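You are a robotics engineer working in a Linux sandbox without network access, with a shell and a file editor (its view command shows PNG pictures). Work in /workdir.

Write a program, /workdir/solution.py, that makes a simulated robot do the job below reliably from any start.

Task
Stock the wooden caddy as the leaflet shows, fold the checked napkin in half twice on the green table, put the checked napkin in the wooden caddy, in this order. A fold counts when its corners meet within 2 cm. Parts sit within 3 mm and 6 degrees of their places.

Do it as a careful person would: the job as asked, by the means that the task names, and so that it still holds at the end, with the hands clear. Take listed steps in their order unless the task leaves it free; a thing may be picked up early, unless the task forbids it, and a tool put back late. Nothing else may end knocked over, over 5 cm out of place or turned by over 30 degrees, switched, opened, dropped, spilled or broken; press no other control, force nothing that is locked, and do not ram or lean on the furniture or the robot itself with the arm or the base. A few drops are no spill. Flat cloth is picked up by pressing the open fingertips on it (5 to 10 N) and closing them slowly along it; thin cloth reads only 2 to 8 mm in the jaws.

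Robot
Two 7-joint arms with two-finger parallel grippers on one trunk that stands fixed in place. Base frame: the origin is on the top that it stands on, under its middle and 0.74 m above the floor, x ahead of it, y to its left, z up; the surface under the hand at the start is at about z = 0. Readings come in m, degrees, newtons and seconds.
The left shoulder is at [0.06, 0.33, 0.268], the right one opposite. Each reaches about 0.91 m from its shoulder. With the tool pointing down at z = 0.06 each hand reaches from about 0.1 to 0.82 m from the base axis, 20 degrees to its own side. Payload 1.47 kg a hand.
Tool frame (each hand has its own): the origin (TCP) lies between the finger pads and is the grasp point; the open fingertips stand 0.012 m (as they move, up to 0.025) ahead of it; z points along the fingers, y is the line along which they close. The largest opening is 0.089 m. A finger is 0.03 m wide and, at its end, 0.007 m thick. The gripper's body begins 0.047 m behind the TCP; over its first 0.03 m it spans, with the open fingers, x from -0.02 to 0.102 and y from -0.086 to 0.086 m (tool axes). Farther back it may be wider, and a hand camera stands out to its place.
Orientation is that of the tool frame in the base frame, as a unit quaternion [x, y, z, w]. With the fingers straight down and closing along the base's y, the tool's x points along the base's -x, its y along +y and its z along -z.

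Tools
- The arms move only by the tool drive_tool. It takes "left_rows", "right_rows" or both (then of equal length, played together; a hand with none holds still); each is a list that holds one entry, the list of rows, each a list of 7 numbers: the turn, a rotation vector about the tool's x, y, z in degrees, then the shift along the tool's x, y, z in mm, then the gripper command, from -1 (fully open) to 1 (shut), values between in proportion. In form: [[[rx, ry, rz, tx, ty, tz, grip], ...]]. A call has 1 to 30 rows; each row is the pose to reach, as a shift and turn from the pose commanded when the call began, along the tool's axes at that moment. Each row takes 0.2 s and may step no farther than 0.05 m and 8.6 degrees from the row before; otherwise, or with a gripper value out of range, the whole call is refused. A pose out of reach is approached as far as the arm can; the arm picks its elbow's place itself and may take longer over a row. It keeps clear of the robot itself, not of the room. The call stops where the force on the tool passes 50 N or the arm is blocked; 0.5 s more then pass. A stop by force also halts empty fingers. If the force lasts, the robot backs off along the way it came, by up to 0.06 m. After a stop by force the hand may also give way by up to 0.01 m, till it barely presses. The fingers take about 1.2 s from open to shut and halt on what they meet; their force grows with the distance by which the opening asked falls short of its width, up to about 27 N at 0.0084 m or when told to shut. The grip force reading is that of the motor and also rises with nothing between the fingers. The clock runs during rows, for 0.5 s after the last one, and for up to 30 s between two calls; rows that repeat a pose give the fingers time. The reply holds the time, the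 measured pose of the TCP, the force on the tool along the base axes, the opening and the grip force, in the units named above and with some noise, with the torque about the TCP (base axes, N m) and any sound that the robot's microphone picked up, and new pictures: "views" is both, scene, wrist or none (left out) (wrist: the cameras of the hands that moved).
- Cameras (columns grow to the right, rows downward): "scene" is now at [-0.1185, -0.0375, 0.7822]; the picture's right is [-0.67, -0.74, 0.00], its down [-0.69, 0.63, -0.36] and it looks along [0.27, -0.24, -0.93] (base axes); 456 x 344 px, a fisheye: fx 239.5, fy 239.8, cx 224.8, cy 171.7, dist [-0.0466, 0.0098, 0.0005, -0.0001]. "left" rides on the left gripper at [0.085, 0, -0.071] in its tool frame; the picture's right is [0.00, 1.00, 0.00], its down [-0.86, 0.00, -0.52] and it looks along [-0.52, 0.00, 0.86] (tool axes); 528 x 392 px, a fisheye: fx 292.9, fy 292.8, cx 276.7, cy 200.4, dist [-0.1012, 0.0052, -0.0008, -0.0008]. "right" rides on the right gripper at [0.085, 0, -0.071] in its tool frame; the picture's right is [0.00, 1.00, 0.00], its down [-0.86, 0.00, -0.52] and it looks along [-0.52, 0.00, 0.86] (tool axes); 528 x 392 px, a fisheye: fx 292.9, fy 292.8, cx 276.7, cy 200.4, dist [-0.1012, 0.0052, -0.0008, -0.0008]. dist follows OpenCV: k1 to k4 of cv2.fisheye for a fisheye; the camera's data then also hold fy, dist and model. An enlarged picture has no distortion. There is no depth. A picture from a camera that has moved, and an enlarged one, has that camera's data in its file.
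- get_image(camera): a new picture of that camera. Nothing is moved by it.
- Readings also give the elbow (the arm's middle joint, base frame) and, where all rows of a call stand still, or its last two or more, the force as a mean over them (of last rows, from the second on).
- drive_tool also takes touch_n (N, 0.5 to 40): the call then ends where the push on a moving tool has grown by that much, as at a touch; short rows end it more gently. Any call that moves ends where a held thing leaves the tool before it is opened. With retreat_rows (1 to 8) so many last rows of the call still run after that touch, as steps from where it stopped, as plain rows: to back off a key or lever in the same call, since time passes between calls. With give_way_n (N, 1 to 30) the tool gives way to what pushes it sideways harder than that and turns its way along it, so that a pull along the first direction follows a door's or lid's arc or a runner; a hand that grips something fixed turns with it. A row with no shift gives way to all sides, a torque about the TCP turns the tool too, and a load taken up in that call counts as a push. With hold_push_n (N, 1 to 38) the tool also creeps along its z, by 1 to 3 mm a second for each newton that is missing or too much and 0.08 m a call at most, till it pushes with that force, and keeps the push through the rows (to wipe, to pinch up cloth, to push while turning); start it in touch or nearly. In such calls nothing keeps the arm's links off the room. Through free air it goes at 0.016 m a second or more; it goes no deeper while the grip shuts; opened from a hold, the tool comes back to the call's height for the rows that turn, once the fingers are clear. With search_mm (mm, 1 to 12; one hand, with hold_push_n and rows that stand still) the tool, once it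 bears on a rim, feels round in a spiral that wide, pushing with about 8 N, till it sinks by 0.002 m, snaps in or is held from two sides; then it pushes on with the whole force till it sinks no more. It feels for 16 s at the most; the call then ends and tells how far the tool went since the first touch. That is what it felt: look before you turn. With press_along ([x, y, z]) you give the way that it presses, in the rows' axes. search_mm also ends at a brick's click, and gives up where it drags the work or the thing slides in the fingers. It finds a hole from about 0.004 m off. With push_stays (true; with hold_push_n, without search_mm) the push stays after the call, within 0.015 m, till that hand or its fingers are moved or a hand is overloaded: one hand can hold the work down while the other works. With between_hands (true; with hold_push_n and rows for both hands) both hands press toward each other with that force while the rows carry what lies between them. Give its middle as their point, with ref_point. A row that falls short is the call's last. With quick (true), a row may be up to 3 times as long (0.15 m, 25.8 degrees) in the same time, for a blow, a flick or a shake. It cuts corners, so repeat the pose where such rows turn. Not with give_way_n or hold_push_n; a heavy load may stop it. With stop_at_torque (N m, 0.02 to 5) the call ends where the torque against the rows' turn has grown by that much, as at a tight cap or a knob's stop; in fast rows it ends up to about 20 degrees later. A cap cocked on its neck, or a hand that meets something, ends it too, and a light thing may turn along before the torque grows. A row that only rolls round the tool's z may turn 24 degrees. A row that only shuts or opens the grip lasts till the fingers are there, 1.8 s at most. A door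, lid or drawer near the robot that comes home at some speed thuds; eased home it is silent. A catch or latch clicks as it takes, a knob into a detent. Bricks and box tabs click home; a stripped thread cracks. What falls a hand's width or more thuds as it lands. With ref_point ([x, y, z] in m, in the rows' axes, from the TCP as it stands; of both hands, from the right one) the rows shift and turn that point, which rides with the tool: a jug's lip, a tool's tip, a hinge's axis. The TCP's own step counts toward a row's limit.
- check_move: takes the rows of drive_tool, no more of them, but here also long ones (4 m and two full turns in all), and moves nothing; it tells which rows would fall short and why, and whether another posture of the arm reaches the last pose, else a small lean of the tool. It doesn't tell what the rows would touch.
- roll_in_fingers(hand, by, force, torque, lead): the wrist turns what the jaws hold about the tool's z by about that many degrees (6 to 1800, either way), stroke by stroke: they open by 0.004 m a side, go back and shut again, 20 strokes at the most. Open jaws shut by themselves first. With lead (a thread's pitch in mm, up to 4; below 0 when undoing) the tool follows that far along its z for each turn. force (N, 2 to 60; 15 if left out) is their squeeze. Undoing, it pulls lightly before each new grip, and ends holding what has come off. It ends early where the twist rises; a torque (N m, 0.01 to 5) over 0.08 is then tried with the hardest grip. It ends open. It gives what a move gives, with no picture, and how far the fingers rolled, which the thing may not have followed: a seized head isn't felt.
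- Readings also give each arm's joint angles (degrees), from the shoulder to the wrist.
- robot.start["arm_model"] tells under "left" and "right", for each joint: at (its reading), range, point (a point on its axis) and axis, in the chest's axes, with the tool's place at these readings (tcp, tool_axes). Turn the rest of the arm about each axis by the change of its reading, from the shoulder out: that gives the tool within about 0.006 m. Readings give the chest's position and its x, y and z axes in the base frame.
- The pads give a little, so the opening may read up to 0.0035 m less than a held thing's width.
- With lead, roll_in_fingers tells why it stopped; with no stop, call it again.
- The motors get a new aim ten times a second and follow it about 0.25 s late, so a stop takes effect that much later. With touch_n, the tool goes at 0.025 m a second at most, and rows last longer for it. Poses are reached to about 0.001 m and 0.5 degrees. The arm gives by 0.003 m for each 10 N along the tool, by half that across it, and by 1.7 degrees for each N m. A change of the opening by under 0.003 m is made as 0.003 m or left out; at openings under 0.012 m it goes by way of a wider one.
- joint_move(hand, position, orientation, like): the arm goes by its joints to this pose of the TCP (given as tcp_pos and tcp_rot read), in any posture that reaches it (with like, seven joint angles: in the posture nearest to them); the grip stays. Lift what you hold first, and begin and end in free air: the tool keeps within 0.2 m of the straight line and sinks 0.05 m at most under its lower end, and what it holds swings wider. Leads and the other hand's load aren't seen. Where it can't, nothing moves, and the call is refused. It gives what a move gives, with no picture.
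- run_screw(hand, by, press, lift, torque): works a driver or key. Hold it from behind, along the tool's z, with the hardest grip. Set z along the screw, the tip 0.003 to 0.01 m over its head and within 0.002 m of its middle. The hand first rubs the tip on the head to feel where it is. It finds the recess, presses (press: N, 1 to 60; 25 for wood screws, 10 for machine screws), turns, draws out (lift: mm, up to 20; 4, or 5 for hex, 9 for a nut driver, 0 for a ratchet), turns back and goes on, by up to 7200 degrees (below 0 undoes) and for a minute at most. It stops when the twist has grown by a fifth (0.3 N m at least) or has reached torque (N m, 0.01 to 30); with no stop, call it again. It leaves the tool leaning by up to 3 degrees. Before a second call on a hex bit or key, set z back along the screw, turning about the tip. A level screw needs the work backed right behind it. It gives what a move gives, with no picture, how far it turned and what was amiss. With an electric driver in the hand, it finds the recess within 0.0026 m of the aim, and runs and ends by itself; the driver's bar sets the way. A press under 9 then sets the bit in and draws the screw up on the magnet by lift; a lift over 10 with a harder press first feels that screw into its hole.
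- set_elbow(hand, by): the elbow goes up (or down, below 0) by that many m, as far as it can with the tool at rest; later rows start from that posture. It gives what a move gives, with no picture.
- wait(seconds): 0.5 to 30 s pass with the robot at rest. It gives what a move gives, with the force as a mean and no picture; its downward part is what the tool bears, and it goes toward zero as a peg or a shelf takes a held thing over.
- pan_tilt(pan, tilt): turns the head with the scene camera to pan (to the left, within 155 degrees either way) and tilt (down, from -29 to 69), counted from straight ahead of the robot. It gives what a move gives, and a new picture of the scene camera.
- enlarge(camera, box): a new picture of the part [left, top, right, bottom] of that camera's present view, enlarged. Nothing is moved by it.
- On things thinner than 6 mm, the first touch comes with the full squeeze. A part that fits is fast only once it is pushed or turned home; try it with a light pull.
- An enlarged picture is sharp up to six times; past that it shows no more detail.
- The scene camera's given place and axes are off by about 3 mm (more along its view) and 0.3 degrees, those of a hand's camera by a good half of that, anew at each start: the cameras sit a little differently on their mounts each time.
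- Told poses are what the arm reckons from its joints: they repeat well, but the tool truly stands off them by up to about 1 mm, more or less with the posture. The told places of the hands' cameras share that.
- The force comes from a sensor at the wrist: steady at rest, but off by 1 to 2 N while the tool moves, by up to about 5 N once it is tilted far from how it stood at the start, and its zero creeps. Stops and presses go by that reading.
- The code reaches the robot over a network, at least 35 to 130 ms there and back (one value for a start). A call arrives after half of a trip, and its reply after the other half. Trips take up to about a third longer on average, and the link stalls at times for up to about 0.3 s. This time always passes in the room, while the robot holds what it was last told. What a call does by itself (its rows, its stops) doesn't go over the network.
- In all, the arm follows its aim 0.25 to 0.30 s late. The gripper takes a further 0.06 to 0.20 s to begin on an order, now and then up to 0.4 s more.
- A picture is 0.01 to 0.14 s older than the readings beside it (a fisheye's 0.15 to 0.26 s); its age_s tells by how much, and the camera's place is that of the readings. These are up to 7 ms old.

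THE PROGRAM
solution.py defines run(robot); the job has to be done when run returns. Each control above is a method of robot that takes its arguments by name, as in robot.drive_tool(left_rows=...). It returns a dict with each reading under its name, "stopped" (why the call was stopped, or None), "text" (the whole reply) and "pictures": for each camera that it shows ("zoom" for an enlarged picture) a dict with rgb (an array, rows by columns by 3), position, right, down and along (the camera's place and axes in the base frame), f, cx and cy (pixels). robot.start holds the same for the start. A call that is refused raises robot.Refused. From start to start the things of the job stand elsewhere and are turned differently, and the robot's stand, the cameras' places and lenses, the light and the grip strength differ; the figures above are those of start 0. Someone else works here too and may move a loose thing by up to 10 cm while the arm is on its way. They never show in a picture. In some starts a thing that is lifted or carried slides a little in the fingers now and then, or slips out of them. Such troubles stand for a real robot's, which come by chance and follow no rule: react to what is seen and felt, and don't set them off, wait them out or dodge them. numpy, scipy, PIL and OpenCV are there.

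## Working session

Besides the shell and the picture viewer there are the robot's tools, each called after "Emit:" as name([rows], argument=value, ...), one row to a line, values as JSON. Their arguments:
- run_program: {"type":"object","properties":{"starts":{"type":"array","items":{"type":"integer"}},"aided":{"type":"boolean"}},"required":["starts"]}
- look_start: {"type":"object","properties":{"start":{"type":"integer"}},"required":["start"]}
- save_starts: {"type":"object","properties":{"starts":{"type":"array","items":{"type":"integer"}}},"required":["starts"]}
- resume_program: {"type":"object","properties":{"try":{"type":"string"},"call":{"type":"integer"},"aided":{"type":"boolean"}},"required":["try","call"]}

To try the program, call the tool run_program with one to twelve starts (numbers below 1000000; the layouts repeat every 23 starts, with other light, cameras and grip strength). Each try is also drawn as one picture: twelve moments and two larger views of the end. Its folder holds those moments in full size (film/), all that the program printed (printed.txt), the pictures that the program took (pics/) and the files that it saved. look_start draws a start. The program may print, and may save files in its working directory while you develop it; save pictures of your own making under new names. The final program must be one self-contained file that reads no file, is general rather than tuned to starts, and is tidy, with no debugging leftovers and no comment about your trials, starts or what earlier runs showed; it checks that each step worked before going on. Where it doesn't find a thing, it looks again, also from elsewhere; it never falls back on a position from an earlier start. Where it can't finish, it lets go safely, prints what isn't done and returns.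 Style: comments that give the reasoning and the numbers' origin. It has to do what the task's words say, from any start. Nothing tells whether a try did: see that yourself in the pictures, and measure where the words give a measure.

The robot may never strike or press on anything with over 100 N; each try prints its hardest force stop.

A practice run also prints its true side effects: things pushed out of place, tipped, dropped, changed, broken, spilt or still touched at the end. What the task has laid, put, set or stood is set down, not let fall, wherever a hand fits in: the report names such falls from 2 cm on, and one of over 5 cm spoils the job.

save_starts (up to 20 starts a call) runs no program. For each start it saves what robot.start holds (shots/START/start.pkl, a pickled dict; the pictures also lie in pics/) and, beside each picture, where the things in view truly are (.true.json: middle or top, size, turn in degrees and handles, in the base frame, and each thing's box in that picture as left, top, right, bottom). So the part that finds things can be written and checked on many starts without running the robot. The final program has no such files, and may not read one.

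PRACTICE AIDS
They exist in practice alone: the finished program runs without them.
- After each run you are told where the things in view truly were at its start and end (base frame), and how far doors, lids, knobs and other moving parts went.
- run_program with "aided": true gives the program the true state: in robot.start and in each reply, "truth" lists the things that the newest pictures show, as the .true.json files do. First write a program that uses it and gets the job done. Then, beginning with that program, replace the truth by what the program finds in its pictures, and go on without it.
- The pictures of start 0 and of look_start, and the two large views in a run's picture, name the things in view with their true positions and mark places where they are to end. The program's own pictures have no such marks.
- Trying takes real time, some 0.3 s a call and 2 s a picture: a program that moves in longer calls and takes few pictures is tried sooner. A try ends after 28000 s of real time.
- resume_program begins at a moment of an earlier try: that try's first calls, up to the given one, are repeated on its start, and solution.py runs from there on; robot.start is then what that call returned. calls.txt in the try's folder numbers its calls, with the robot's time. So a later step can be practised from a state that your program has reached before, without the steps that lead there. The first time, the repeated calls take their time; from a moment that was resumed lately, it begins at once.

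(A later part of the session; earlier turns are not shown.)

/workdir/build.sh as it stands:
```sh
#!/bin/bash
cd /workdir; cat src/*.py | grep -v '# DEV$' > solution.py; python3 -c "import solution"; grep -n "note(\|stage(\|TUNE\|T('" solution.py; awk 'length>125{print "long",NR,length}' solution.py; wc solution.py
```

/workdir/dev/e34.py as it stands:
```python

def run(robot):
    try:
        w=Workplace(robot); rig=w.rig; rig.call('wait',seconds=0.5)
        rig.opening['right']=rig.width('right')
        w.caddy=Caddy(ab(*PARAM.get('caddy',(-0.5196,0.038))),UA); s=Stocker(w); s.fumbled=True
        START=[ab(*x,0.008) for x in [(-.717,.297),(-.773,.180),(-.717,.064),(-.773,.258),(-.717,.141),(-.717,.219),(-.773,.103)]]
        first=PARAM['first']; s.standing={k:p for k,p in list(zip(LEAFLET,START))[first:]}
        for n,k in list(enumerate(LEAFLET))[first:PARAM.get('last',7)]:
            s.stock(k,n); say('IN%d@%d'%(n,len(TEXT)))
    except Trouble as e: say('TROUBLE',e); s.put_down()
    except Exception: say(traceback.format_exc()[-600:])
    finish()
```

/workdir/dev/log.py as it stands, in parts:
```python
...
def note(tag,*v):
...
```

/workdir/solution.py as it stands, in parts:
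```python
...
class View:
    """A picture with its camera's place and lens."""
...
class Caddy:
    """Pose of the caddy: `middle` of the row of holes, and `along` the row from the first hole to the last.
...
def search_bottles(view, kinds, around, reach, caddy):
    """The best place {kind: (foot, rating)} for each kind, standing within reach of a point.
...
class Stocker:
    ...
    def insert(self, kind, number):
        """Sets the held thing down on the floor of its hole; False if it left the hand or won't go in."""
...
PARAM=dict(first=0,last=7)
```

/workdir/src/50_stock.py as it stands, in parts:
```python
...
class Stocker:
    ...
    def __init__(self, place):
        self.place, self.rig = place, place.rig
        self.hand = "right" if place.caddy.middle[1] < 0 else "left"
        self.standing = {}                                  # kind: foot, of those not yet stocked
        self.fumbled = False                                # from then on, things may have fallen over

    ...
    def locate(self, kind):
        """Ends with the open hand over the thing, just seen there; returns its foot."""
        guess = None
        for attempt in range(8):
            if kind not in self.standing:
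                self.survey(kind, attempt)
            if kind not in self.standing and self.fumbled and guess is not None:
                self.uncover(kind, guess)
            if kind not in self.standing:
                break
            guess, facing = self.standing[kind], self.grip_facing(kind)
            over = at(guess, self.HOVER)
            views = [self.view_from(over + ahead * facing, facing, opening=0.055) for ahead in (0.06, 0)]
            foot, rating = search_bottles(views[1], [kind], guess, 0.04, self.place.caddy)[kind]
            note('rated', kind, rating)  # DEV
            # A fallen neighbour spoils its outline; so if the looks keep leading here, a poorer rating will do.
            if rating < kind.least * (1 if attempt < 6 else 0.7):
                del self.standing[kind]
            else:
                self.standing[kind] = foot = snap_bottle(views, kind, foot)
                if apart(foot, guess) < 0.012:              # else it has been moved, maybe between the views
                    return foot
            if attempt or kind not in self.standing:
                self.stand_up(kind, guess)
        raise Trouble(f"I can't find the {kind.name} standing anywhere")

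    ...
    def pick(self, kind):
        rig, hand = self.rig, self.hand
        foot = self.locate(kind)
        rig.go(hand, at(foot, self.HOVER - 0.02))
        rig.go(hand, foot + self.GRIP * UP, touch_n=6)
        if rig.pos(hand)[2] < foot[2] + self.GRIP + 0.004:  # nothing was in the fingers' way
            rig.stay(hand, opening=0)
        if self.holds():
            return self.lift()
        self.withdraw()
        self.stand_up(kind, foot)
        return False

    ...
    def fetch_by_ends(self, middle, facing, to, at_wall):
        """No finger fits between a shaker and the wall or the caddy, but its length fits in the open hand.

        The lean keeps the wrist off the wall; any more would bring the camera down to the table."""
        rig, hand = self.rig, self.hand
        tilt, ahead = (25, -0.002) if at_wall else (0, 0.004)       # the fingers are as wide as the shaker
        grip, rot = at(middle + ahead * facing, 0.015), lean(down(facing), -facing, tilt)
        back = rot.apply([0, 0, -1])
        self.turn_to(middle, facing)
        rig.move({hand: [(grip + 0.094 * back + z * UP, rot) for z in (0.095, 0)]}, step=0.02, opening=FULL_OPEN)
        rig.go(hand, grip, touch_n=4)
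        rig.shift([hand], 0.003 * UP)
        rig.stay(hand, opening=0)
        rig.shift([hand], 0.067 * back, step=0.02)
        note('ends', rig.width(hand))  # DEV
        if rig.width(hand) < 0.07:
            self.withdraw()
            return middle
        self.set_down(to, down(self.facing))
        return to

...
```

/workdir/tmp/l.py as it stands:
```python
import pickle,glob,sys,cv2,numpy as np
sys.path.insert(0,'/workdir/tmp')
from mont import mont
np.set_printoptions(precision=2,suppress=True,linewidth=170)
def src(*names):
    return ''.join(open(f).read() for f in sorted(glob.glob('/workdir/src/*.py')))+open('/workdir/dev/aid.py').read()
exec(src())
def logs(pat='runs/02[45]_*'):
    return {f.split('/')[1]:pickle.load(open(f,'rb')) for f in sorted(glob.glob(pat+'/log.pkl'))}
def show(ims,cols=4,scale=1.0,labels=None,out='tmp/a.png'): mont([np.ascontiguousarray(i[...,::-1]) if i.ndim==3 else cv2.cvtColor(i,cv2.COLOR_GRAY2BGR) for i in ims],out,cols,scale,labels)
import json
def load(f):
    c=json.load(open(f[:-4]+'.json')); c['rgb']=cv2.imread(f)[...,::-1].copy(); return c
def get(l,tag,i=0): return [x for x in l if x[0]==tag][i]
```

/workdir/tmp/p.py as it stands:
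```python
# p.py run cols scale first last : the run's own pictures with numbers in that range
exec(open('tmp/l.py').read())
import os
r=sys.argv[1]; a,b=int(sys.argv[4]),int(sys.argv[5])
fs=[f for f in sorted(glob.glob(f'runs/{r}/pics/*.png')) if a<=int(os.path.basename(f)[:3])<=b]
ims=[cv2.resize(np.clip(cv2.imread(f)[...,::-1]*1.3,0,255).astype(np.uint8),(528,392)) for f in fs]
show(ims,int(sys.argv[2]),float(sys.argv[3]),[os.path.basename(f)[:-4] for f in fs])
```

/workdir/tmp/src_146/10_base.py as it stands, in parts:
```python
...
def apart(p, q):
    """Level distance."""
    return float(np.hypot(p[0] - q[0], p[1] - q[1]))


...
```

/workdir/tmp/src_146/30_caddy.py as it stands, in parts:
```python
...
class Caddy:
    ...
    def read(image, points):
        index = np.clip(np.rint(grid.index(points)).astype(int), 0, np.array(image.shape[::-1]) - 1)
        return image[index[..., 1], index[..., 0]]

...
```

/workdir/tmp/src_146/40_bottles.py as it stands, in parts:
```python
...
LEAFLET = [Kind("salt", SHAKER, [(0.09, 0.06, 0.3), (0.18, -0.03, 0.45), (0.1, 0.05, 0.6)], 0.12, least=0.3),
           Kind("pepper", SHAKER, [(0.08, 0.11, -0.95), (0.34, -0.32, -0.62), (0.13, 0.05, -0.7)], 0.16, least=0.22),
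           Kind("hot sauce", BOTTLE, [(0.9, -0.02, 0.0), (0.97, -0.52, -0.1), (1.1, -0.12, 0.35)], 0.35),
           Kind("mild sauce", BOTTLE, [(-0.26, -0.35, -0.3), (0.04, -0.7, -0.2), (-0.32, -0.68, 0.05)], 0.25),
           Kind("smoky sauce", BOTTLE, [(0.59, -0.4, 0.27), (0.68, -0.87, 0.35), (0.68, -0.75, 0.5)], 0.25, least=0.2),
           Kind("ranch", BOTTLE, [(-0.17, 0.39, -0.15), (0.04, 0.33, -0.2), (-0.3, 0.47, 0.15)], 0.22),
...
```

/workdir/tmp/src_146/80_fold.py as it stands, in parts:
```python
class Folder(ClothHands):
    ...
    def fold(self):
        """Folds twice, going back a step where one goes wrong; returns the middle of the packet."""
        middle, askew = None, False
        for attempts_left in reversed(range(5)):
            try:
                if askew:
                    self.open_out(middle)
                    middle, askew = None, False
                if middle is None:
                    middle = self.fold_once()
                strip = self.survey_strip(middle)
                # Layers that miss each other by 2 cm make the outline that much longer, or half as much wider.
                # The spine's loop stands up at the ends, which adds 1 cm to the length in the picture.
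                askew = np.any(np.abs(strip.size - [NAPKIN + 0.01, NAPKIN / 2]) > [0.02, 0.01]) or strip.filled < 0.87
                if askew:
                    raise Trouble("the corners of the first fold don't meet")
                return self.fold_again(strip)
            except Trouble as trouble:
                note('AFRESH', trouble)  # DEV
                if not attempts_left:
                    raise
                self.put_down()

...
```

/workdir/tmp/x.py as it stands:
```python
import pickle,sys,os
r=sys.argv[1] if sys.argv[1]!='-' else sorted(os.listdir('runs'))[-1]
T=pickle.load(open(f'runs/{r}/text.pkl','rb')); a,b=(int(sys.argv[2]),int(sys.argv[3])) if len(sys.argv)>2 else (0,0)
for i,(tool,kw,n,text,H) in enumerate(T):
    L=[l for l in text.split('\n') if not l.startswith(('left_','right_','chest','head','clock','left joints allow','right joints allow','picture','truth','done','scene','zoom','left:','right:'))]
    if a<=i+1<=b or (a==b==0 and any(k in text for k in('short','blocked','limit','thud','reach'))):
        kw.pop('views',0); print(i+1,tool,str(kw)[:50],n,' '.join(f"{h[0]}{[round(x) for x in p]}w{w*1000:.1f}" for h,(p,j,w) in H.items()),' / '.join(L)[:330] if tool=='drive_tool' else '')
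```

```bash
cd /workdir; python3 tmp/x.py 147_start227 0 175 2>&1 | grep -n "get_image\|stopped\|touch" | sed -e 's/l\[[^]]*\]w[0-9.]* //' | cut -c1-110 | head -60; ls runs/147_start227/pics/*.png | xargs -n1 basename | tr '\n' ' '
```

```text
3:3 get_image {'camera': 'right'} [] r[-777, 303, 160]w55.2 
5:5 get_image {'camera': 'right'} [] r[-717, 296, 160]w55.2 
9:9 get_image {'camera': 'right'} [] r[-766, 302, 205]w88.7 
13:13 get_image {'camera': 'right'} [] r[-728, 283, 205]w88.7 
17:17 drive_tool {'touch_n': 4} [3] r[-681, 270, 34]w88.7 stopped in row 3 (right hand): the force on the tool
20:20 drive_tool {} [4] r[-681, 270, 104]w52.1 stopped in row 4 (right hand): the held thing left the tool; th
26:26 get_image {'camera': 'right'} [] r[-727, 276, 205]w88.7 
28:28 get_image {'camera': 'right'} [] r[-777, 225, 160]w54.9 
30:30 get_image {'camera': 'right'} [] r[-717, 219, 160]w54.9 
32:32 get_image {'camera': 'right'} [] r[-772, 139, 160]w54.9 
34:34 get_image {'camera': 'right'} [] r[-735, 188, 160]w54.9 
36:36 drive_tool {'touch_n': 6} [2] r[-732, 190, 63]w54.9 
43:43 get_image {'camera': 'right'} [] r[-783, 195, 205]w88.3 
47:47 get_image {'camera': 'right'} [] r[-792, 178, 204]w88.3 
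49:49 get_image {'camera': 'right'} [] r[-833, 186, 160]w55.2 
51:51 get_image {'camera': 'right'} [] r[-772, 180, 161]w55.2 
55:55 get_image {'camera': 'right'} [] r[-824, 185, 205]w88.7 
58:58 get_image {'camera': 'right'} [] r[-719, 279, 280]w88.7 
60:60 get_image {'camera': 'right'} [] r[-832, 188, 159]w54.9 
62:62 get_image {'camera': 'right'} [] r[-772, 183, 160]w54.9 
66:66 get_image {'camera': 'right'} [] r[-823, 187, 206]w88.7 
69:69 get_image {'camera': 'right'} [] r[-620, 159, 282]w88.7 
72:72 get_image {'camera': 'right'} [] r[-620, 279, 280]w88.7 
75:75 get_image {'camera': 'right'} [] r[-469, 159, 280]w88.7 
78:78 get_image {'camera': 'right'} [] r[-470, 279, 280]w88.7 
81:81 get_image {'camera': 'right'} [] r[-320, 159, 280]w88.7 
84:84 get_image {'camera': 'right'} [] r[-320, 279, 280]w88.7 
87:87 get_image {'camera': 'right'} [] r[-720, 158, 278]w88.7 
89:89 get_image {'camera': 'right'} [] r[-738, 240, 160]w54.9 
91:91 get_image {'camera': 'right'} [] r[-678, 234, 160]w54.9 
95:95 get_image {'camera': 'right'} [] r[-727, 238, 205]w88.7 
98:98 get_image {'camera': 'right'} [] r[-620, 279, 281]w88.7 
101:101 get_image {'camera': 'right'} [] r[-469, 159, 279]w88.7 
104:104 get_image {'camera': 'right'} [] r[-469, 279, 280]w88.7 
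107:107 get_image {'camera': 'right'} [] r[-320, 159, 280]w88.7 
110:110 get_image {'camera': 'right'} [] r[-320, 279, 280]w88.7 
113:113 get_image {'camera': 'right'} [] r[-719, 158, 279]w88.7 
115:115 get_image {'camera': 'right'} [] r[-736, 240, 160]w54.9 
117:117 get_image {'camera': 'right'} [] r[-677, 234, 159]w54.9 
121:121 get_image {'camera': 'right'} [] r[-728, 238, 205]w88.7 
124:124 get_image {'camera': 'right'} [] r[-469, 158, 280]w88.7 
127:127 get_image {'camera': 'right'} [] r[-470, 280, 280]w88.7 
130:130 get_image {'camera': 'right'} [] r[-319, 159, 280]w88.7 
133:133 get_image {'camera': 'right'} [] r[-320, 279, 280]w88.7 
136:136 get_image {'camera': 'right'} [] r[-719, 158, 278]w88.7 
138:138 get_image {'camera': 'right'} [] r[-738, 240, 160]w54.9 
140:140 get_image {'camera': 'right'} [] r[-677, 232, 160]w54.9 
144:144 get_image {'camera': 'right'} [] r[-727, 237, 204]w88.7 
147:147 get_image {'camera': 'right'} [] r[-470, 278, 280]w88.7 
150:150 get_image {'camera': 'right'} [] r[-320, 159, 281]w88.7 
153:153 get_image {'camera': 'right'} [] r[-319, 279, 280]w88.7 
156:156 get_image {'camera': 'right'} [] r[-720, 160, 280]w88.7 
158:158 get_image {'camera': 'right'} [] r[-736, 236, 160]w54.9 
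160:160 get_image {'camera': 'right'} [] r[-676, 229, 160]w54.9 
164:164 get_image {'camera': 'right'} [] r[-726, 235, 204]w88.7 
167:167 get_image {'camera': 'right'} [] r[-320, 158, 280]w88.7 
170:170 get_image {'camera': 'right'} [] r[-319, 279, 280]w88.7 
173:173 get_image {'camera': 'right'} [] r[-719, 158, 280]w88.7 
175:175 get_image {'camera': 'right'} [] r[-737, 240, 160]w54.9 
037_right.png 040_right.png 044_right.png 049_right.png 065_right.png 068_right.png 070_right.png 072_right.png 075_right.png 086_right.png 091_right.png 093_right.png 095_right.png 100_right.png 103_right.png 106_right.png 108_right.png 112_right.png 116_right.png 120_right.png 123_right.png 127_right.png 130_right.png 134_right.png 138_right.png 140_right.png 142_right.png 147_right.png 150_right.png 153_right.png 157_right.png 160_right.png 164_right.png 167_right.png 170_right.png 172_right.png 176_right.png 180_right.png 183_right.png 186_right.png 190_right.png 193_right.png 196_right.png 198_right.png 202_right.png 205_right.png 209_right.png 212_right.png 215_right.png 218_right.png 220_right.png 224_right.png 227_right.png 231_right.png 234_right.png 236_right.png 238_right.png 243_right.png 246_right.png 249_right.png 251_right.png 254_right.png 258_right.png 
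```

```bash
cd /workdir && python3 tmp/x.py 147_start227 14 24 | sed -e 's/l\[[^]]*\]w[0-9.]* //' | cut -c1-150; python3 tmp/p.py 147_start227 3 0.9 49 108
```

```text
14 drive_tool {} [1] r[-728, 283, 205]w88.7 
15 joint_move {'hand': 'right', 'position': [0.658544272762787,  [] r[-670, 262, 205]w88.7 
16 drive_tool {} [6] r[-681, 271, 109]w88.7 
17 drive_tool {'touch_n': 4} [3] r[-681, 270, 34]w88.7 stopped in row 3 (right hand): the force on the tool changed by as much as was asked; the comma
18 drive_tool {} [1] r[-681, 270, 37]w88.7 
19 drive_tool {} [1] r[-682, 270, 38]w77.5 
20 drive_tool {} [4] r[-681, 270, 104]w52.1 stopped in row 4 (right hand): the held thing left the tool; the commanded pose is now the measured one
21 drive_tool {} [1] r[-681, 270, 104]w47.7 
22 drive_tool {} [2] r[-681, 270, 160]w47.1 
23 drive_tool {} [2] r[-681, 270, 204]w47.1 
24 joint_move {'hand': 'right', 'position': [0.658544272762787,  [] r[-670, 261, 205]w47.1 
```

View /workdir/tmp/a.png

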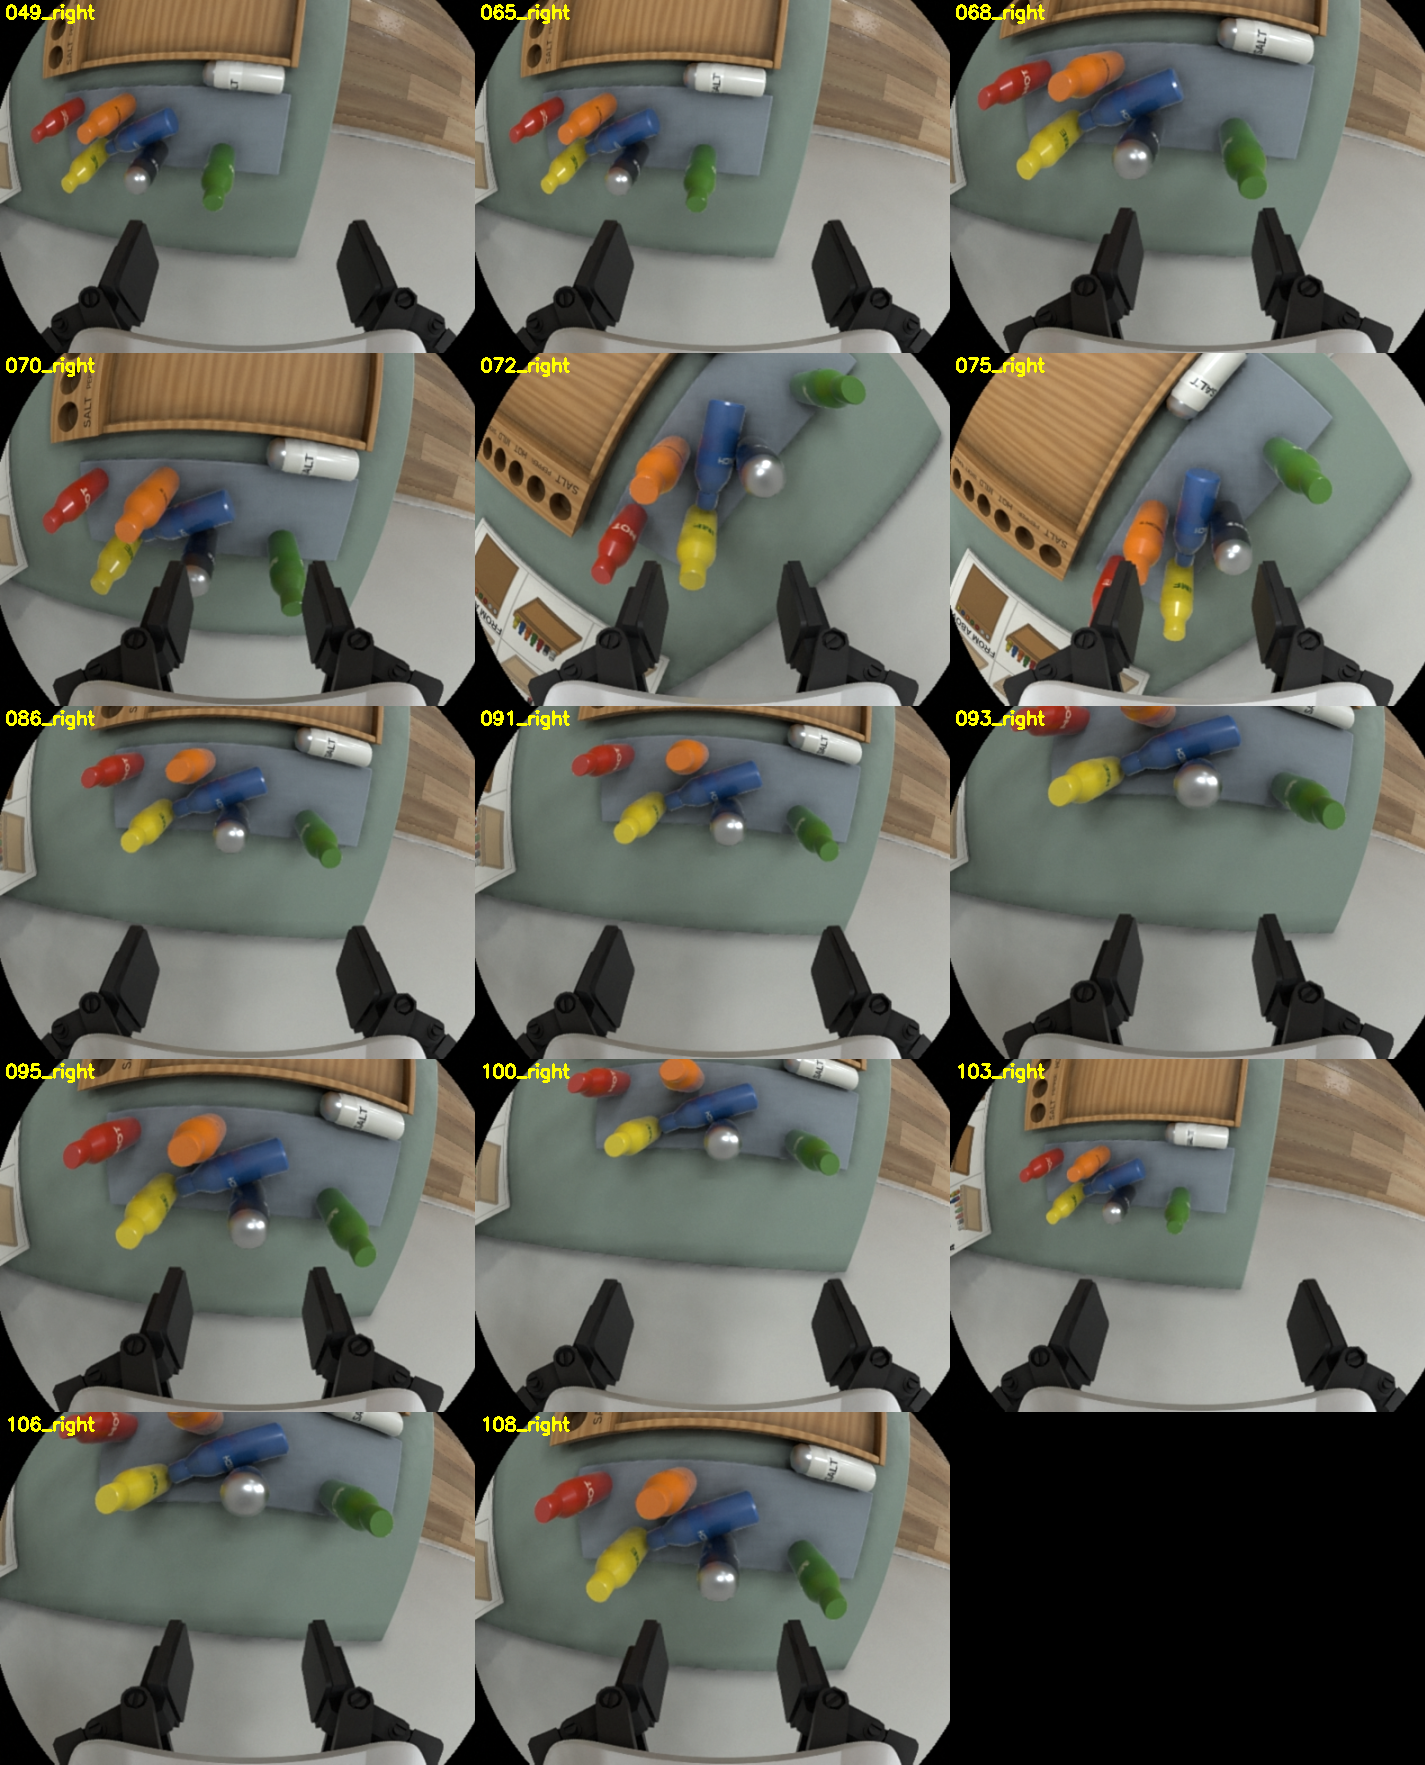

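```bash
cd /workdir && python3 tmp/x.py 145_start227 14 24 | sed -e 's/l\[[^]]*\]w[0-9.]* //' | cut -c1-150; python3 - <<'E'
import pickle,sys
for r in ('145_start227','147_start227'):
    T=pickle.load(open(f'runs/{r}/text.pkl','rb'))
    print(str(T[17])[:900]); print()
E
```

```text
14 drive_tool {} [1] r[-727, 282, 205]w88.7 
15 joint_move {'hand': 'right', 'position': [0.658544272762787,  [] r[-669, 262, 205]w88.7 
16 drive_tool {} [6] r[-681, 270, 108]w88.7 
17 drive_tool {'touch_n': 4} [3] r[-681, 270, 34]w88.7 stopped in row 3 (right hand): the force on the tool changed by as much as was asked; the comma
18 drive_tool {} [1] r[-681, 270, 38]w88.7 
19 drive_tool {} [1] r[-682, 271, 39]w77.5 
20 drive_tool {} [4] r[-682, 270, 104]w77.5 
21 drive_tool {} [3] r[-682, 270, 205]w77.5 
22 drive_tool {} [9] r[-459, 249, 109]w77.5 
23 drive_tool {'touch_n': 4} [3] r[-459, 248, 45]w77.5 stopped in row 3 (right hand): the force on the tool changed by as much as was asked; the comma
24 drive_tool {} [1] r[-460, 249, 45]w88.3 
('drive_tool', {'views': 'none'}, [1], "clock: 61.5\nleft_tcp_pos: [0.36, 0.3003, 0.3798]\nleft_tcp_rot: [1.0, 0.0, 0.0, 0.001]\nleft_force: [0.1, -0.3, -0.1]\nleft_wrist_torque: [0.04, 0.02, -0.01]\nleft_gripper_width: 0.0887\nleft_grasp_force: 0.1\nleft_joint angles: [5.3, -33.0, 0.2, 121.9, 0.1, 91.1, 5.5]\nleft_elbow: [-0.0552, 0.3411, 0.542]\nright_tcp_pos: [0.6728, -0.2905, 0.0375]\nright_tcp_rot: [0.407, 0.913, 0.002, -0.001]\nright_force: [-0.2, 0.0, -0.8]\nright_wrist_torque: [0.01, -0.05, 0.0]\nright_gripper_width: 0.0887\nright_grasp_force: 0.1\nright_joint angles: [-0.6, 41.0, 5.3, 91.0, -4.4, 48.3, -125.7]\nright_elbow: [0.2921, -0.3279, 0.455]\nright joints allow a turn about the tool's z of: [330.0, -70.0]\nchest position: [0.0001, 0.0002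, 0.2679]\nchest axes: [[1.0, 0.0, 0.0], [0.0, 1.0, 0.0], [0.0, 0.0, 1.0]]\nhead pan, tilt: [0.0, 68.8]", {'left': ([-42.2, 466.9, 379.8]

('drive_tool', {'views': 'none'}, [1], "clock: 61.8\nleft_tcp_pos: [0.36, 0.3003, 0.3798]\nleft_tcp_rot: [1.0, 0.0, 0.0, 0.001]\nleft_force: [0.0, -0.4, -0.1]\nleft_wrist_torque: [0.07, -0.01, -0.01]\nleft_gripper_width: 0.0887\nleft_grasp_force: 0.2\nleft_joint angles: [5.3, -33.0, 0.2, 121.9, 0.1, 91.1, 5.5]\nleft_elbow: [-0.0552, 0.3411, 0.542]\nright_tcp_pos: [0.6728, -0.2904, 0.0368]\nright_tcp_rot: [0.41, 0.912, -0.001, -0.003]\nright_force: [0.8, 0.1, -0.3]\nright_wrist_torque: [-0.02, 0.1, -0.01]\nright_gripper_width: 0.0887\nright_grasp_force: 0.0\nright_joint angles: [-0.5, 41.2, 5.1, 90.6, -4.3, 48.7, -125.4]\nright_elbow: [0.2921, -0.3269, 0.4541]\nright joints allow a turn about the tool's z of: [330.0, -70.0]\nchest position: [0.0001, 0.0002, 0.2679]\nchest axes: [[1.0, 0.0, 0.0], [0.0, 1.0, 0.0], [0.0, 0.0, 1.0]]\nhead pan, tilt: [0.0, 68.8]", {'left': ([-42.2, 466.9, 379.
```

```bash
cd /workdir && python3 - <<'E'
p='src/50_stock.py'; s=open(p).read()
s=s.replace("""            # A fallen neighbour spoils its outline; so if the looks keep leading here, a poorer rating will do.
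            if rating < kind.least * (1 if attempt < 6 else 0.7):
""","""            # It mirrors a neighbour that has fallen against it; so, untouched and unmoved, it may rate lower.
            if rating < kind.least * (0.7 if kind not in self.touched and apart(foot, guess) < 0.005 else 1):
""")
s=s.replace("""        self.fumbled = False                                # from then on""","""        self.touched = set()                                # the kinds that the fingers have gone for
        self.fumbled = False                                # from then on""")
s=s.replace("""        foot = self.locate(kind)
""","""        foot = self.locate(kind)
        self.touched.add(kind)
""")
s=s.replace("tilt, ahead = (25, -0.002) if at_wall else (0, 0.004)       # the fingers are as wide as the shaker","tilt, ahead = (25, -0.002) if at_wall else (0, 0.007)       # the fingers are as wide as the shaker")
open(p,'w').write(s)
p='src/80_fold.py'; s=open(p).read()
s=s.replace("""            except Trouble as trouble:
                note('AFRESH', trouble)  # DEV""","""            except Trouble:
                note('AFRESH', __import__('sys').exc_info()[1])  # DEV""")
open(p,'w').write(s)
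p='dev/e34.py'; s=open(p).read()
s=s.replace("first=PARAM['first'];","first=PARAM['first']; s.touched={LEAFLET[first]};")
open(p,'w').write(s)
E
./mkp.sh e34 "dict(first=0,last=7)"
```

```text
(no output)
```

Emit:
resume_program(try="144_start227", call=26)

```text
start 227: the program ran to its end; ended at 319 s after 210 calls; force stops 0; side effects: none; picture: runs/148_start227/film.png
truly, at the start (base frame, m): white shaker middle [0.717, -0.297, 0.048], turned 135.0 degrees; black shaker middle [0.674, -0.419, 0.048], turned 135.0 degrees; red sauce bottle middle [0.552, -0.462, 0.055], turned 135.0 degrees; green sauce bottle middle [0.729, -0.364, 0.055], turned 135.0 degrees; orange sauce bottle middle [0.607, -0.407, 0.055], turned 135.0 degrees; ranch bottle middle [0.662, -0.352, 0.055], turned 135.0 degrees; lime juice bottle middle [0.619, -0.474, 0.055], turned 135.0 degrees; checked napkin middle [0.194, 0.027, 0.014], its own corners [[0.247, 0.031, 0.001], [0.231, -0.055, 0.004], [0.12, -0.092, 0.001], [0.168, 0.155, 0.001]], 35% lying open; green table top [0.214, -0.26, 0.0], turned 135.0 degrees; wooden caddy top [0.508, -0.227, 0.006], turned 135.0 degrees; table caddy leaflet middle [0.298, -0.626, 0.133], turned 128.0 degrees; wooden caddy middle [0.486, -0.249, 0.015], turned 135.0 degrees
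truly, at the end (base frame, m): white shaker middle [0.674, -0.29, 0.015], turned -44.0 degrees; black shaker middle [0.674, -0.419, 0.048], turned 135.0 degrees; red sauce bottle middle [0.552, -0.462, 0.055], turned 135.0 degrees; green sauce bottle middle [0.729, -0.364, 0.055], turned 135.0 degrees; orange sauce bottle middle [0.607, -0.407, 0.055], turned 135.0 degrees; ranch bottle middle [0.644, -0.415, 0.023], turned 159.0 degrees; lime juice bottle middle [0.619, -0.474, 0.055], turned 135.0 degrees; checked napkin middle [0.194, 0.027, 0.014], its own corners [[0.247, 0.031, 0.001], [0.231, -0.055, 0.004], [0.12, -0.092, 0.001], [0.168, 0.155, 0.001]], 35% lying open; green table top [0.214, -0.26, 0.0], turned 135.0 degrees; wooden caddy top [0.508, -0.227, 0.006], turned 135.0 degrees; bottle board middle [0.654, -0.399, 0.004], turned 135.0 degrees; wooden caddy middle [0.486, -0.249, 0.015], turned 135.0 degrees; soup bowl middle [0.368, 0.679, 0.194], turned -135.0 degrees
Rsalt0.20 
 L salt 0.87 -679,278 -138  
 L salt 0.88 -677,278 -138  STOP stopped in row 4 (right hand): the held thing left the tool; the comma ends 0.0635 
 L salt 0.87 -678,277 -136  STOP stopped in row 4 (right hand): the held thing left the tool; the comma ends 0.0499 
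 L salt 0.87 -678,276 -134  Rranc0.27 
 L ranc 0.66 -742,172 -110  
 L ranc 0.68 -743,173 -112  Rpepp0.17 Rpepp0.18 
 L pepp 0.42 -736,98 -110  Rpepp0.11 Rpepp0.10 Rpepp0.11 Rpepp0.11 Rpepp0.11 Rpepp0.10 TROUBLE I can't find the pepper standing anywhere elb-252@119 real 297
```

```bash
cd /workdir; python3 tmp/x.py 148_start227 14 70 | sed -e 's/l\[[^]]*\]w[0-9.]* //' | cut -c1-110 | grep -v "joint_move"; python3 - <<'E'
import pickle,re
T=pickle.load(open('runs/148_start227/text.pkl','rb'))
for t in T[:40]:
    if t[1].get('touch_n'): print(re.findall(r'right_(?:tcp_pos|force|wrist_torque): \[[^]]*\]',t[3]))
L=pickle.load(open('runs/148_start227/log.pkl','rb'))
for i,l in enumerate(L[:24]): print(i,str(l)[:170].replace('\n',' '))
E
```

```text
14 drive_tool {} [1] r[-729, 282, 205]w88.7 
16 drive_tool {} [6] r[-685, 271, 110]w88.7 
17 drive_tool {'touch_n': 4} [3] r[-684, 270, 20]w88.7 stopped in row 3 (right hand): the force on the tool ch
18 drive_tool {} [1] r[-684, 270, 23]w88.7 
19 drive_tool {} [1] r[-684, 270, 24]w79.0 
20 drive_tool {} [4] r[-683, 270, 90]w63.5 stopped in row 4 (right hand): the held thing left the tool; the co
21 drive_tool {} [1] r[-683, 270, 90]w48.0 
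22 drive_tool {} [2] r[-683, 270, 161]w48.0 
23 drive_tool {} [2] r[-683, 270, 205]w48.0 
25 drive_tool {} [4] r[-727, 275, 206]w88.3 
26 get_image {'camera': 'right'} [] r[-727, 275, 206]w88.3 
27 drive_tool {} [1] r[-727, 275, 206]w88.3 
29 drive_tool {} [6] r[-686, 269, 109]w88.3 
30 drive_tool {'touch_n': 4} [3] r[-684, 270, 20]w88.3 stopped in row 3 (right hand): the force on the tool ch
31 drive_tool {} [1] r[-684, 270, 24]w88.3 
32 drive_tool {} [1] r[-684, 270, 24]w79.0 
33 drive_tool {} [4] r[-684, 271, 91]w49.9 stopped in row 4 (right hand): the held thing left the tool; the co
34 drive_tool {} [1] r[-684, 271, 91]w48.0 
35 drive_tool {} [2] r[-684, 270, 160]w48.0 
36 drive_tool {} [2] r[-684, 271, 205]w48.0 
38 drive_tool {} [4] r[-727, 275, 205]w88.3 
39 get_image {'camera': 'right'} [] r[-727, 275, 205]w88.3 
40 drive_tool {} [5] r[-778, 225, 160]w54.2 
41 get_image {'camera': 'right'} [] r[-778, 225, 160]w54.2 
42 drive_tool {} [4] r[-717, 218, 160]w54.2 
43 get_image {'camera': 'right'} [] r[-717, 218, 160]w54.2 
44 drive_tool {} [11] r[-769, 139, 160]w54.2 
45 get_image {'camera': 'right'} [] r[-769, 139, 160]w54.2 
46 drive_tool {} [4] r[-734, 187, 160]w54.2 
47 get_image {'camera': 'right'} [] r[-734, 187, 160]w54.2 
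48 drive_tool {} [1] r[-733, 191, 141]w54.2 
49 drive_tool {'touch_n': 6} [2] r[-732, 190, 63]w54.2 
50 drive_tool {} [1] r[-732, 190, 63]w0.0 
51 drive_tool {} [1] r[-732, 190, 63]w48.0 
52 drive_tool {} [3] r[-733, 190, 160]w48.0 
53 drive_tool {} [2] r[-732, 190, 204]w48.0 
55 drive_tool {} [4] r[-782, 195, 205]w88.7 
56 get_image {'camera': 'right'} [] r[-782, 195, 205]w88.7 
57 drive_tool {} [1] r[-782, 195, 205]w88.7 
59 drive_tool {} [4] r[-792, 178, 204]w88.7 
60 get_image {'camera': 'right'} [] r[-792, 178, 204]w88.7 
61 drive_tool {} [4] r[-833, 186, 160]w54.9 
62 get_image {'camera': 'right'} [] r[-833, 186, 160]w54.9 
63 drive_tool {} [4] r[-772, 180, 160]w54.9 
64 get_image {'camera': 'right'} [] r[-772, 180, 160]w54.9 
65 drive_tool {} [2] r[-773, 181, 204]w54.9 
67 drive_tool {} [4] r[-823, 186, 205]w88.7 
68 get_image {'camera': 'right'} [] r[-823, 186, 205]w88.7 
69 drive_tool {} [2] r[-822, 186, 280]w88.7 
70 drive_tool {} [6] r[-720, 278, 280]w88.7 
['right_tcp_pos: [0.6743, -0.2927, 0.0203]', 'right_force: [-0.1, -0.2, 1.2]', 'right_wrist_torque: [0.02, 0.01, 0.01]']
['right_tcp_pos: [0.6744, -0.2931, 0.0204]', 'right_force: [-0.7, 0.3, 1.0]', 'right_wrist_torque: [-0.05, -0.02, 0.02]']
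0 [('right', {'position': array([ 0.6975, -0.2805,  0.2312]), 'right': array([ 0.6396,  0.7687, -0.0013]), 'down': array([ 0.6582, -0.5469,  0.5174]), 'along': array([ 0.39
1 [('rated', [{'name': 'salt', 'profile': array([[0.0015, 0.0146],        [0.01  , 0.015 ],        [0.02  , 0.015 ],        [0.03  , 0.015 ],        [0.04  , 0.015 ],      
```

```bash
cd /workdir && cat tmp/c1.py | head -30; python3 - <<'E'
import pickle,numpy as np,sys
sys.path.insert(0,'.')
import solution as S
L=pickle.load(open('runs/148_start227/log.pkl','rb'))
print(type(L),len(L),[len(x) for x in L])
views=L[0]
ab=lambda p:np.round(1000*np.array([(p[1]-p[0]),(p[0]+p[1])])/2**.5,1)
cad=S.Caddy(S.ab(-0.5196,0.038),S.UA); g=S.ab(-.773,.180,0.008)
for i,v in enumerate(views[:18]):
    V=S.View(v[1])
    if np.linalg.norm((V.eye-g)[:2])<0.12:
        f,r=S.search_bottles(V,[S.LEAFLET[1]],g,0.04,cad)[S.LEAFLET[1]]
        f2,r2=S.search_bottles(V,[S.LEAFLET[1]],g,0.005,cad)[S.LEAFLET[1]]
        print(i,ab(V.eye),round(V.eye[2],3),ab(f),round(r,3),ab(f2),round(r2,3))
E
```

```text
exec(open('tmp/l.py').read())
i3=lambda v:",".join("%.0f"%x for x in v)
ims=[];lab=[]
for r,idx in eval(sys.argv[1]):
    L,N=pickle.load(open(f'runs/{r}/log.pkl','rb'))
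    for i in idx:
        if i>=len(L): continue
        c,p,t,h=L[i]; ims.append(cv2.resize(np.clip(p['rgb']*1.25,0,255).astype(np.uint8),(528,392))); lab.append(f'{r[-3:]} {i} {c}')
        print(r[-3:],i,i3(mm(h['right'][0])) ,' '.join(f"{n[:3]}{i3(mm(t[n]['centre']))}t{t[n]['tilt']}" for n in NAMES if n in t and t[n]['tilt']>5))
show(ims,4,0.65,lab)
<class 'tuple'> 2 [64, 48]
6 [-692.2  216.4] 0.231 [-769.1  181.1] 0.258 [-771.7  182. ] 0.276
8 [-719.5  207. ] 0.23 [-769.7  182.3] 0.288 [-771.   180.5] 0.296
9 [-684.8  254.8] 0.231 [-764.5  181. ] 0.304 [-770.4  180. ] 0.357
10 [-697.1  185.8] 0.276 [-772.2  183.6] 0.229 [-774.2  184.6] 0.185
11 [-706.9  168.6] 0.275 [-768.8  191.9] 0.209 [-771.5  176.8] 0.103
12 [-747.4  176.6] 0.23 [-766.7  194. ] 0.396 [-773.6  182.2] 0.271
13 [-687.7  170.8] 0.232 [-770.8  187.7] 0.171 [-770.4  184.3] 0.079
14 [-737.7  176.4] 0.276 [-775.   183.4] 0.293 [-773.7  182.4] 0.242
16 [-748.8  178.8] 0.231 [-767.4  192.4] 0.454 [-773.9  181.2] 0.24
17 [-688.7  172.3] 0.231 [-771.2  186.1] 0.175 [-773.5  184.1] 0.084
```

```bash
cd /workdir && python3 - <<'E'
import pickle,re
for r,idx in (('148_start227',(17,18,19,30,31,32)),('145_start227',(17,18,19)),('147_start227',(18,19))):
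    T=pickle.load(open(f'runs/{r}/text.pkl','rb'))
    for i in idx:
        t=T[i]; print(r[:3],i,t[2],re.findall(r'right_(?:tcp_pos|force|wrist_torque|gripper_width|grasp_force): (\[[^]]*\]|[0-9.]+)',t[3]), t[3][:0], [l for l in t[3].split('\n') if 'sound' in l or 'hear' in l or 'stop' in l])
E
```

```text
148 17 [1] ['[0.6745, -0.2926, 0.0233]', '[0.2, 0.1, -0.3]', '[-0.02, 0.02, 0.0]', '0.0887', '0.1']  []
148 18 [1] ['[0.6746, -0.2927, 0.0242]', '[-0.2, 0.6, 2.3]', '[-0.12, 0.04, 0.01]', '0.079', '23.9']  []
148 19 [4] ['[0.6736, -0.2921, 0.09]', '[0.0, 0.1, -0.1]', '[-0.01, 0.0, 0.0]', '0.0635', '1.5']  ['stopped in row 4 (right hand): the held thing left the tool; the commanded pose is now the measured one']
148 30 [1] ['[0.6742, -0.2931, 0.0238]', '[0.3, 0.5, -0.3]', '[-0.08, 0.04, 0.0]', '0.0883', '0.0']  []
148 31 [1] ['[0.6748, -0.2929, 0.0242]', '[-0.9, 0.0, 2.4]', '[-0.01, -0.01, 0.01]', '0.079', '23.9']  []
148 32 [4] ['[0.6755, -0.2924, 0.0912]', '[-0.4, 0.0, 0.1]', '[0.0, -0.05, 0.0]', '0.0499', '1.1']  ['stopped in row 4 (right hand): the held thing left the tool; the commanded pose is now the measured one']
145 17 [1] ['[0.6728, -0.2905, 0.0375]', '[-0.2, 0.0, -0.8]', '[0.01, -0.05, 0.0]', '0.0887', '0.1']  []
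145 18 [1] ['[0.6736, -0.2907, 0.0386]', '[-1.1, -1.3, 3.3]', '[0.03, 0.1, 0.01]', '0.0775', '25.0']  []
145 19 [4] ['[0.6728, -0.2911, 0.104]', '[0.1, 0.3, -1.6]', '[-0.04, 0.01, 0.0]', '0.0775', '24.0']  []
147 18 [1] ['[0.6732, -0.2909, 0.0383]', '[-1.0, -0.2, 3.5]', '[0.0, 0.07, 0.01]', '0.0775', '25.0']  []
147 19 [4] ['[0.6724, -0.291, 0.1045]', '[0.0, 0.1, 0.0]', '[-0.02, 0.0, 0.0]', '0.0521', '1.0']  ['stopped in row 4 (right hand): the held thing left the tool; the commanded pose is now the measured one']
```

```bash
cd /workdir && sed -i 's/apart(foot, guess) < 0.005 else 1/apart(foot, guess) < 0.012 else 1/' src/50_stock.py && ./mkp.sh e34 "dict(first=0,last=7)"
```

```text
(no output)
```

Emit:
resume_program(try="144_start227", call=26)

```text
start 227: the program ran to its end; ended at 349 s after 212 calls; force stops 0; side effects: none; picture: runs/149_start227/film.png
truly, at the start (base frame, m): white shaker middle [0.717, -0.297, 0.048], turned 135.0 degrees; black shaker middle [0.674, -0.419, 0.048], turned 135.0 degrees; red sauce bottle middle [0.552, -0.462, 0.055], turned 135.0 degrees; green sauce bottle middle [0.729, -0.364, 0.055], turned 135.0 degrees; orange sauce bottle middle [0.607, -0.407, 0.055], turned 135.0 degrees; ranch bottle middle [0.662, -0.352, 0.055], turned 135.0 degrees; lime juice bottle middle [0.619, -0.474, 0.055], turned 135.0 degrees; checked napkin middle [0.194, 0.027, 0.014], its own corners [[0.247, 0.031, 0.001], [0.231, -0.055, 0.004], [0.12, -0.092, 0.001], [0.168, 0.155, 0.001]], 35% lying open; green table top [0.214, -0.26, 0.0], turned 135.0 degrees; wooden caddy top [0.508, -0.227, 0.006], turned 135.0 degrees; table caddy leaflet middle [0.298, -0.626, 0.133], turned 128.0 degrees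; wooden caddy middle [0.486, -0.249, 0.015], turned 135.0 degrees
truly, at the end (base frame, m): white shaker middle [0.48, -0.426, 0.048], turned -69.0 degrees; black shaker middle [0.451, -0.398, 0.048], turned 133.0 degrees; red sauce bottle middle [0.423, -0.369, 0.055], turned 132.0 degrees; green sauce bottle middle [0.395, -0.341, 0.055], turned 134.0 degrees; orange sauce bottle middle [0.366, -0.312, 0.055], turned 136.0 degrees; ranch bottle middle [0.338, -0.285, 0.055], turned 76.0 degrees; lime juice bottle middle [0.31, -0.256, 0.055], turned 134.0 degrees; checked napkin middle [0.194, 0.027, 0.014], its own corners [[0.247, 0.031, 0.001], [0.231, -0.055, 0.004], [0.12, -0.092, 0.001], [0.168, 0.155, 0.001]], 35% lying open; green table top [0.214, -0.26, 0.0], turned 135.0 degrees; wooden caddy top [0.508, -0.227, 0.006], turned 135.0 degrees; wooden caddy middle [0.486, -0.249, 0.015], turned 135.0 degrees; table caddy leaflet middle [0.298, -0.626, 0.133], turned 128.0 degrees; bottle board middle [0.654, -0.399, 0.004], turned 135.0 degrees; soup bowl middle [0.368, 0.679, 0.194], turned -135.0 degrees
Rsalt0.20 
 L salt 0.87 -679,278 -136  
 L salt 0.86 -677,278 -140  ends 0.0781 
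 L salt 0.86 -451,252 -124  IN0@60 Rpepp0.18 IN1@78 IN2@96 short@97 search IN3@115 IN4@133 Rranc0.12 
 L ranc 0.85 -746,171 -112  
 L ranc 0.91 -742,174 -112  
 L ranc 0.99 -459,246 -138  IN5@194 IN6@212 elb-342@204 real 532
```

```bash
cd /workdir && ./build.sh; awk 'length>120' solution.py; diff tmp/solution_146.py solution.py; grep -n -i "DEV\|truth\|open(\|pickle\|start [0-9]\|trial run\|print(" solution.py; cp -r src tmp/src_150; cp solution.py tmp/solution_150.py
```

```text
 1666 10844 89760 solution.py
660a661
>         self.touched = set()                                # the kinds that the fingers have gone for
737c738,739
<             if rating < kind.least * (1 if attempt < 6 else 0.7):   # at last: a fallen neighbour may spoil its outline
---
>             # It mirrors a neighbour that has fallen against it; so, untouched and unmoved, it may rate lower.
>             if rating < kind.least * (0.7 if kind not in self.touched and apart(foot, guess) < 0.012 else 1):
753a756
>         self.touched.add(kind)
813c816
<         tilt, ahead = (25, -0.002) if at_wall else (0, 0.004)       # the fingers are as wide as the shaker
---
>         tilt, ahead = (25, -0.002) if at_wall else (0, 0.007)       # the fingers are as wide as the shaker
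1584c1587
<             except Trouble as trouble:
---
>             except Trouble:
1661:        print("Done: the caddy is stocked, and the napkin lies in it, folded twice.")
1663:        print(f"I have to stop: {trouble}. Not done: {', '.join(todo)}.")
```

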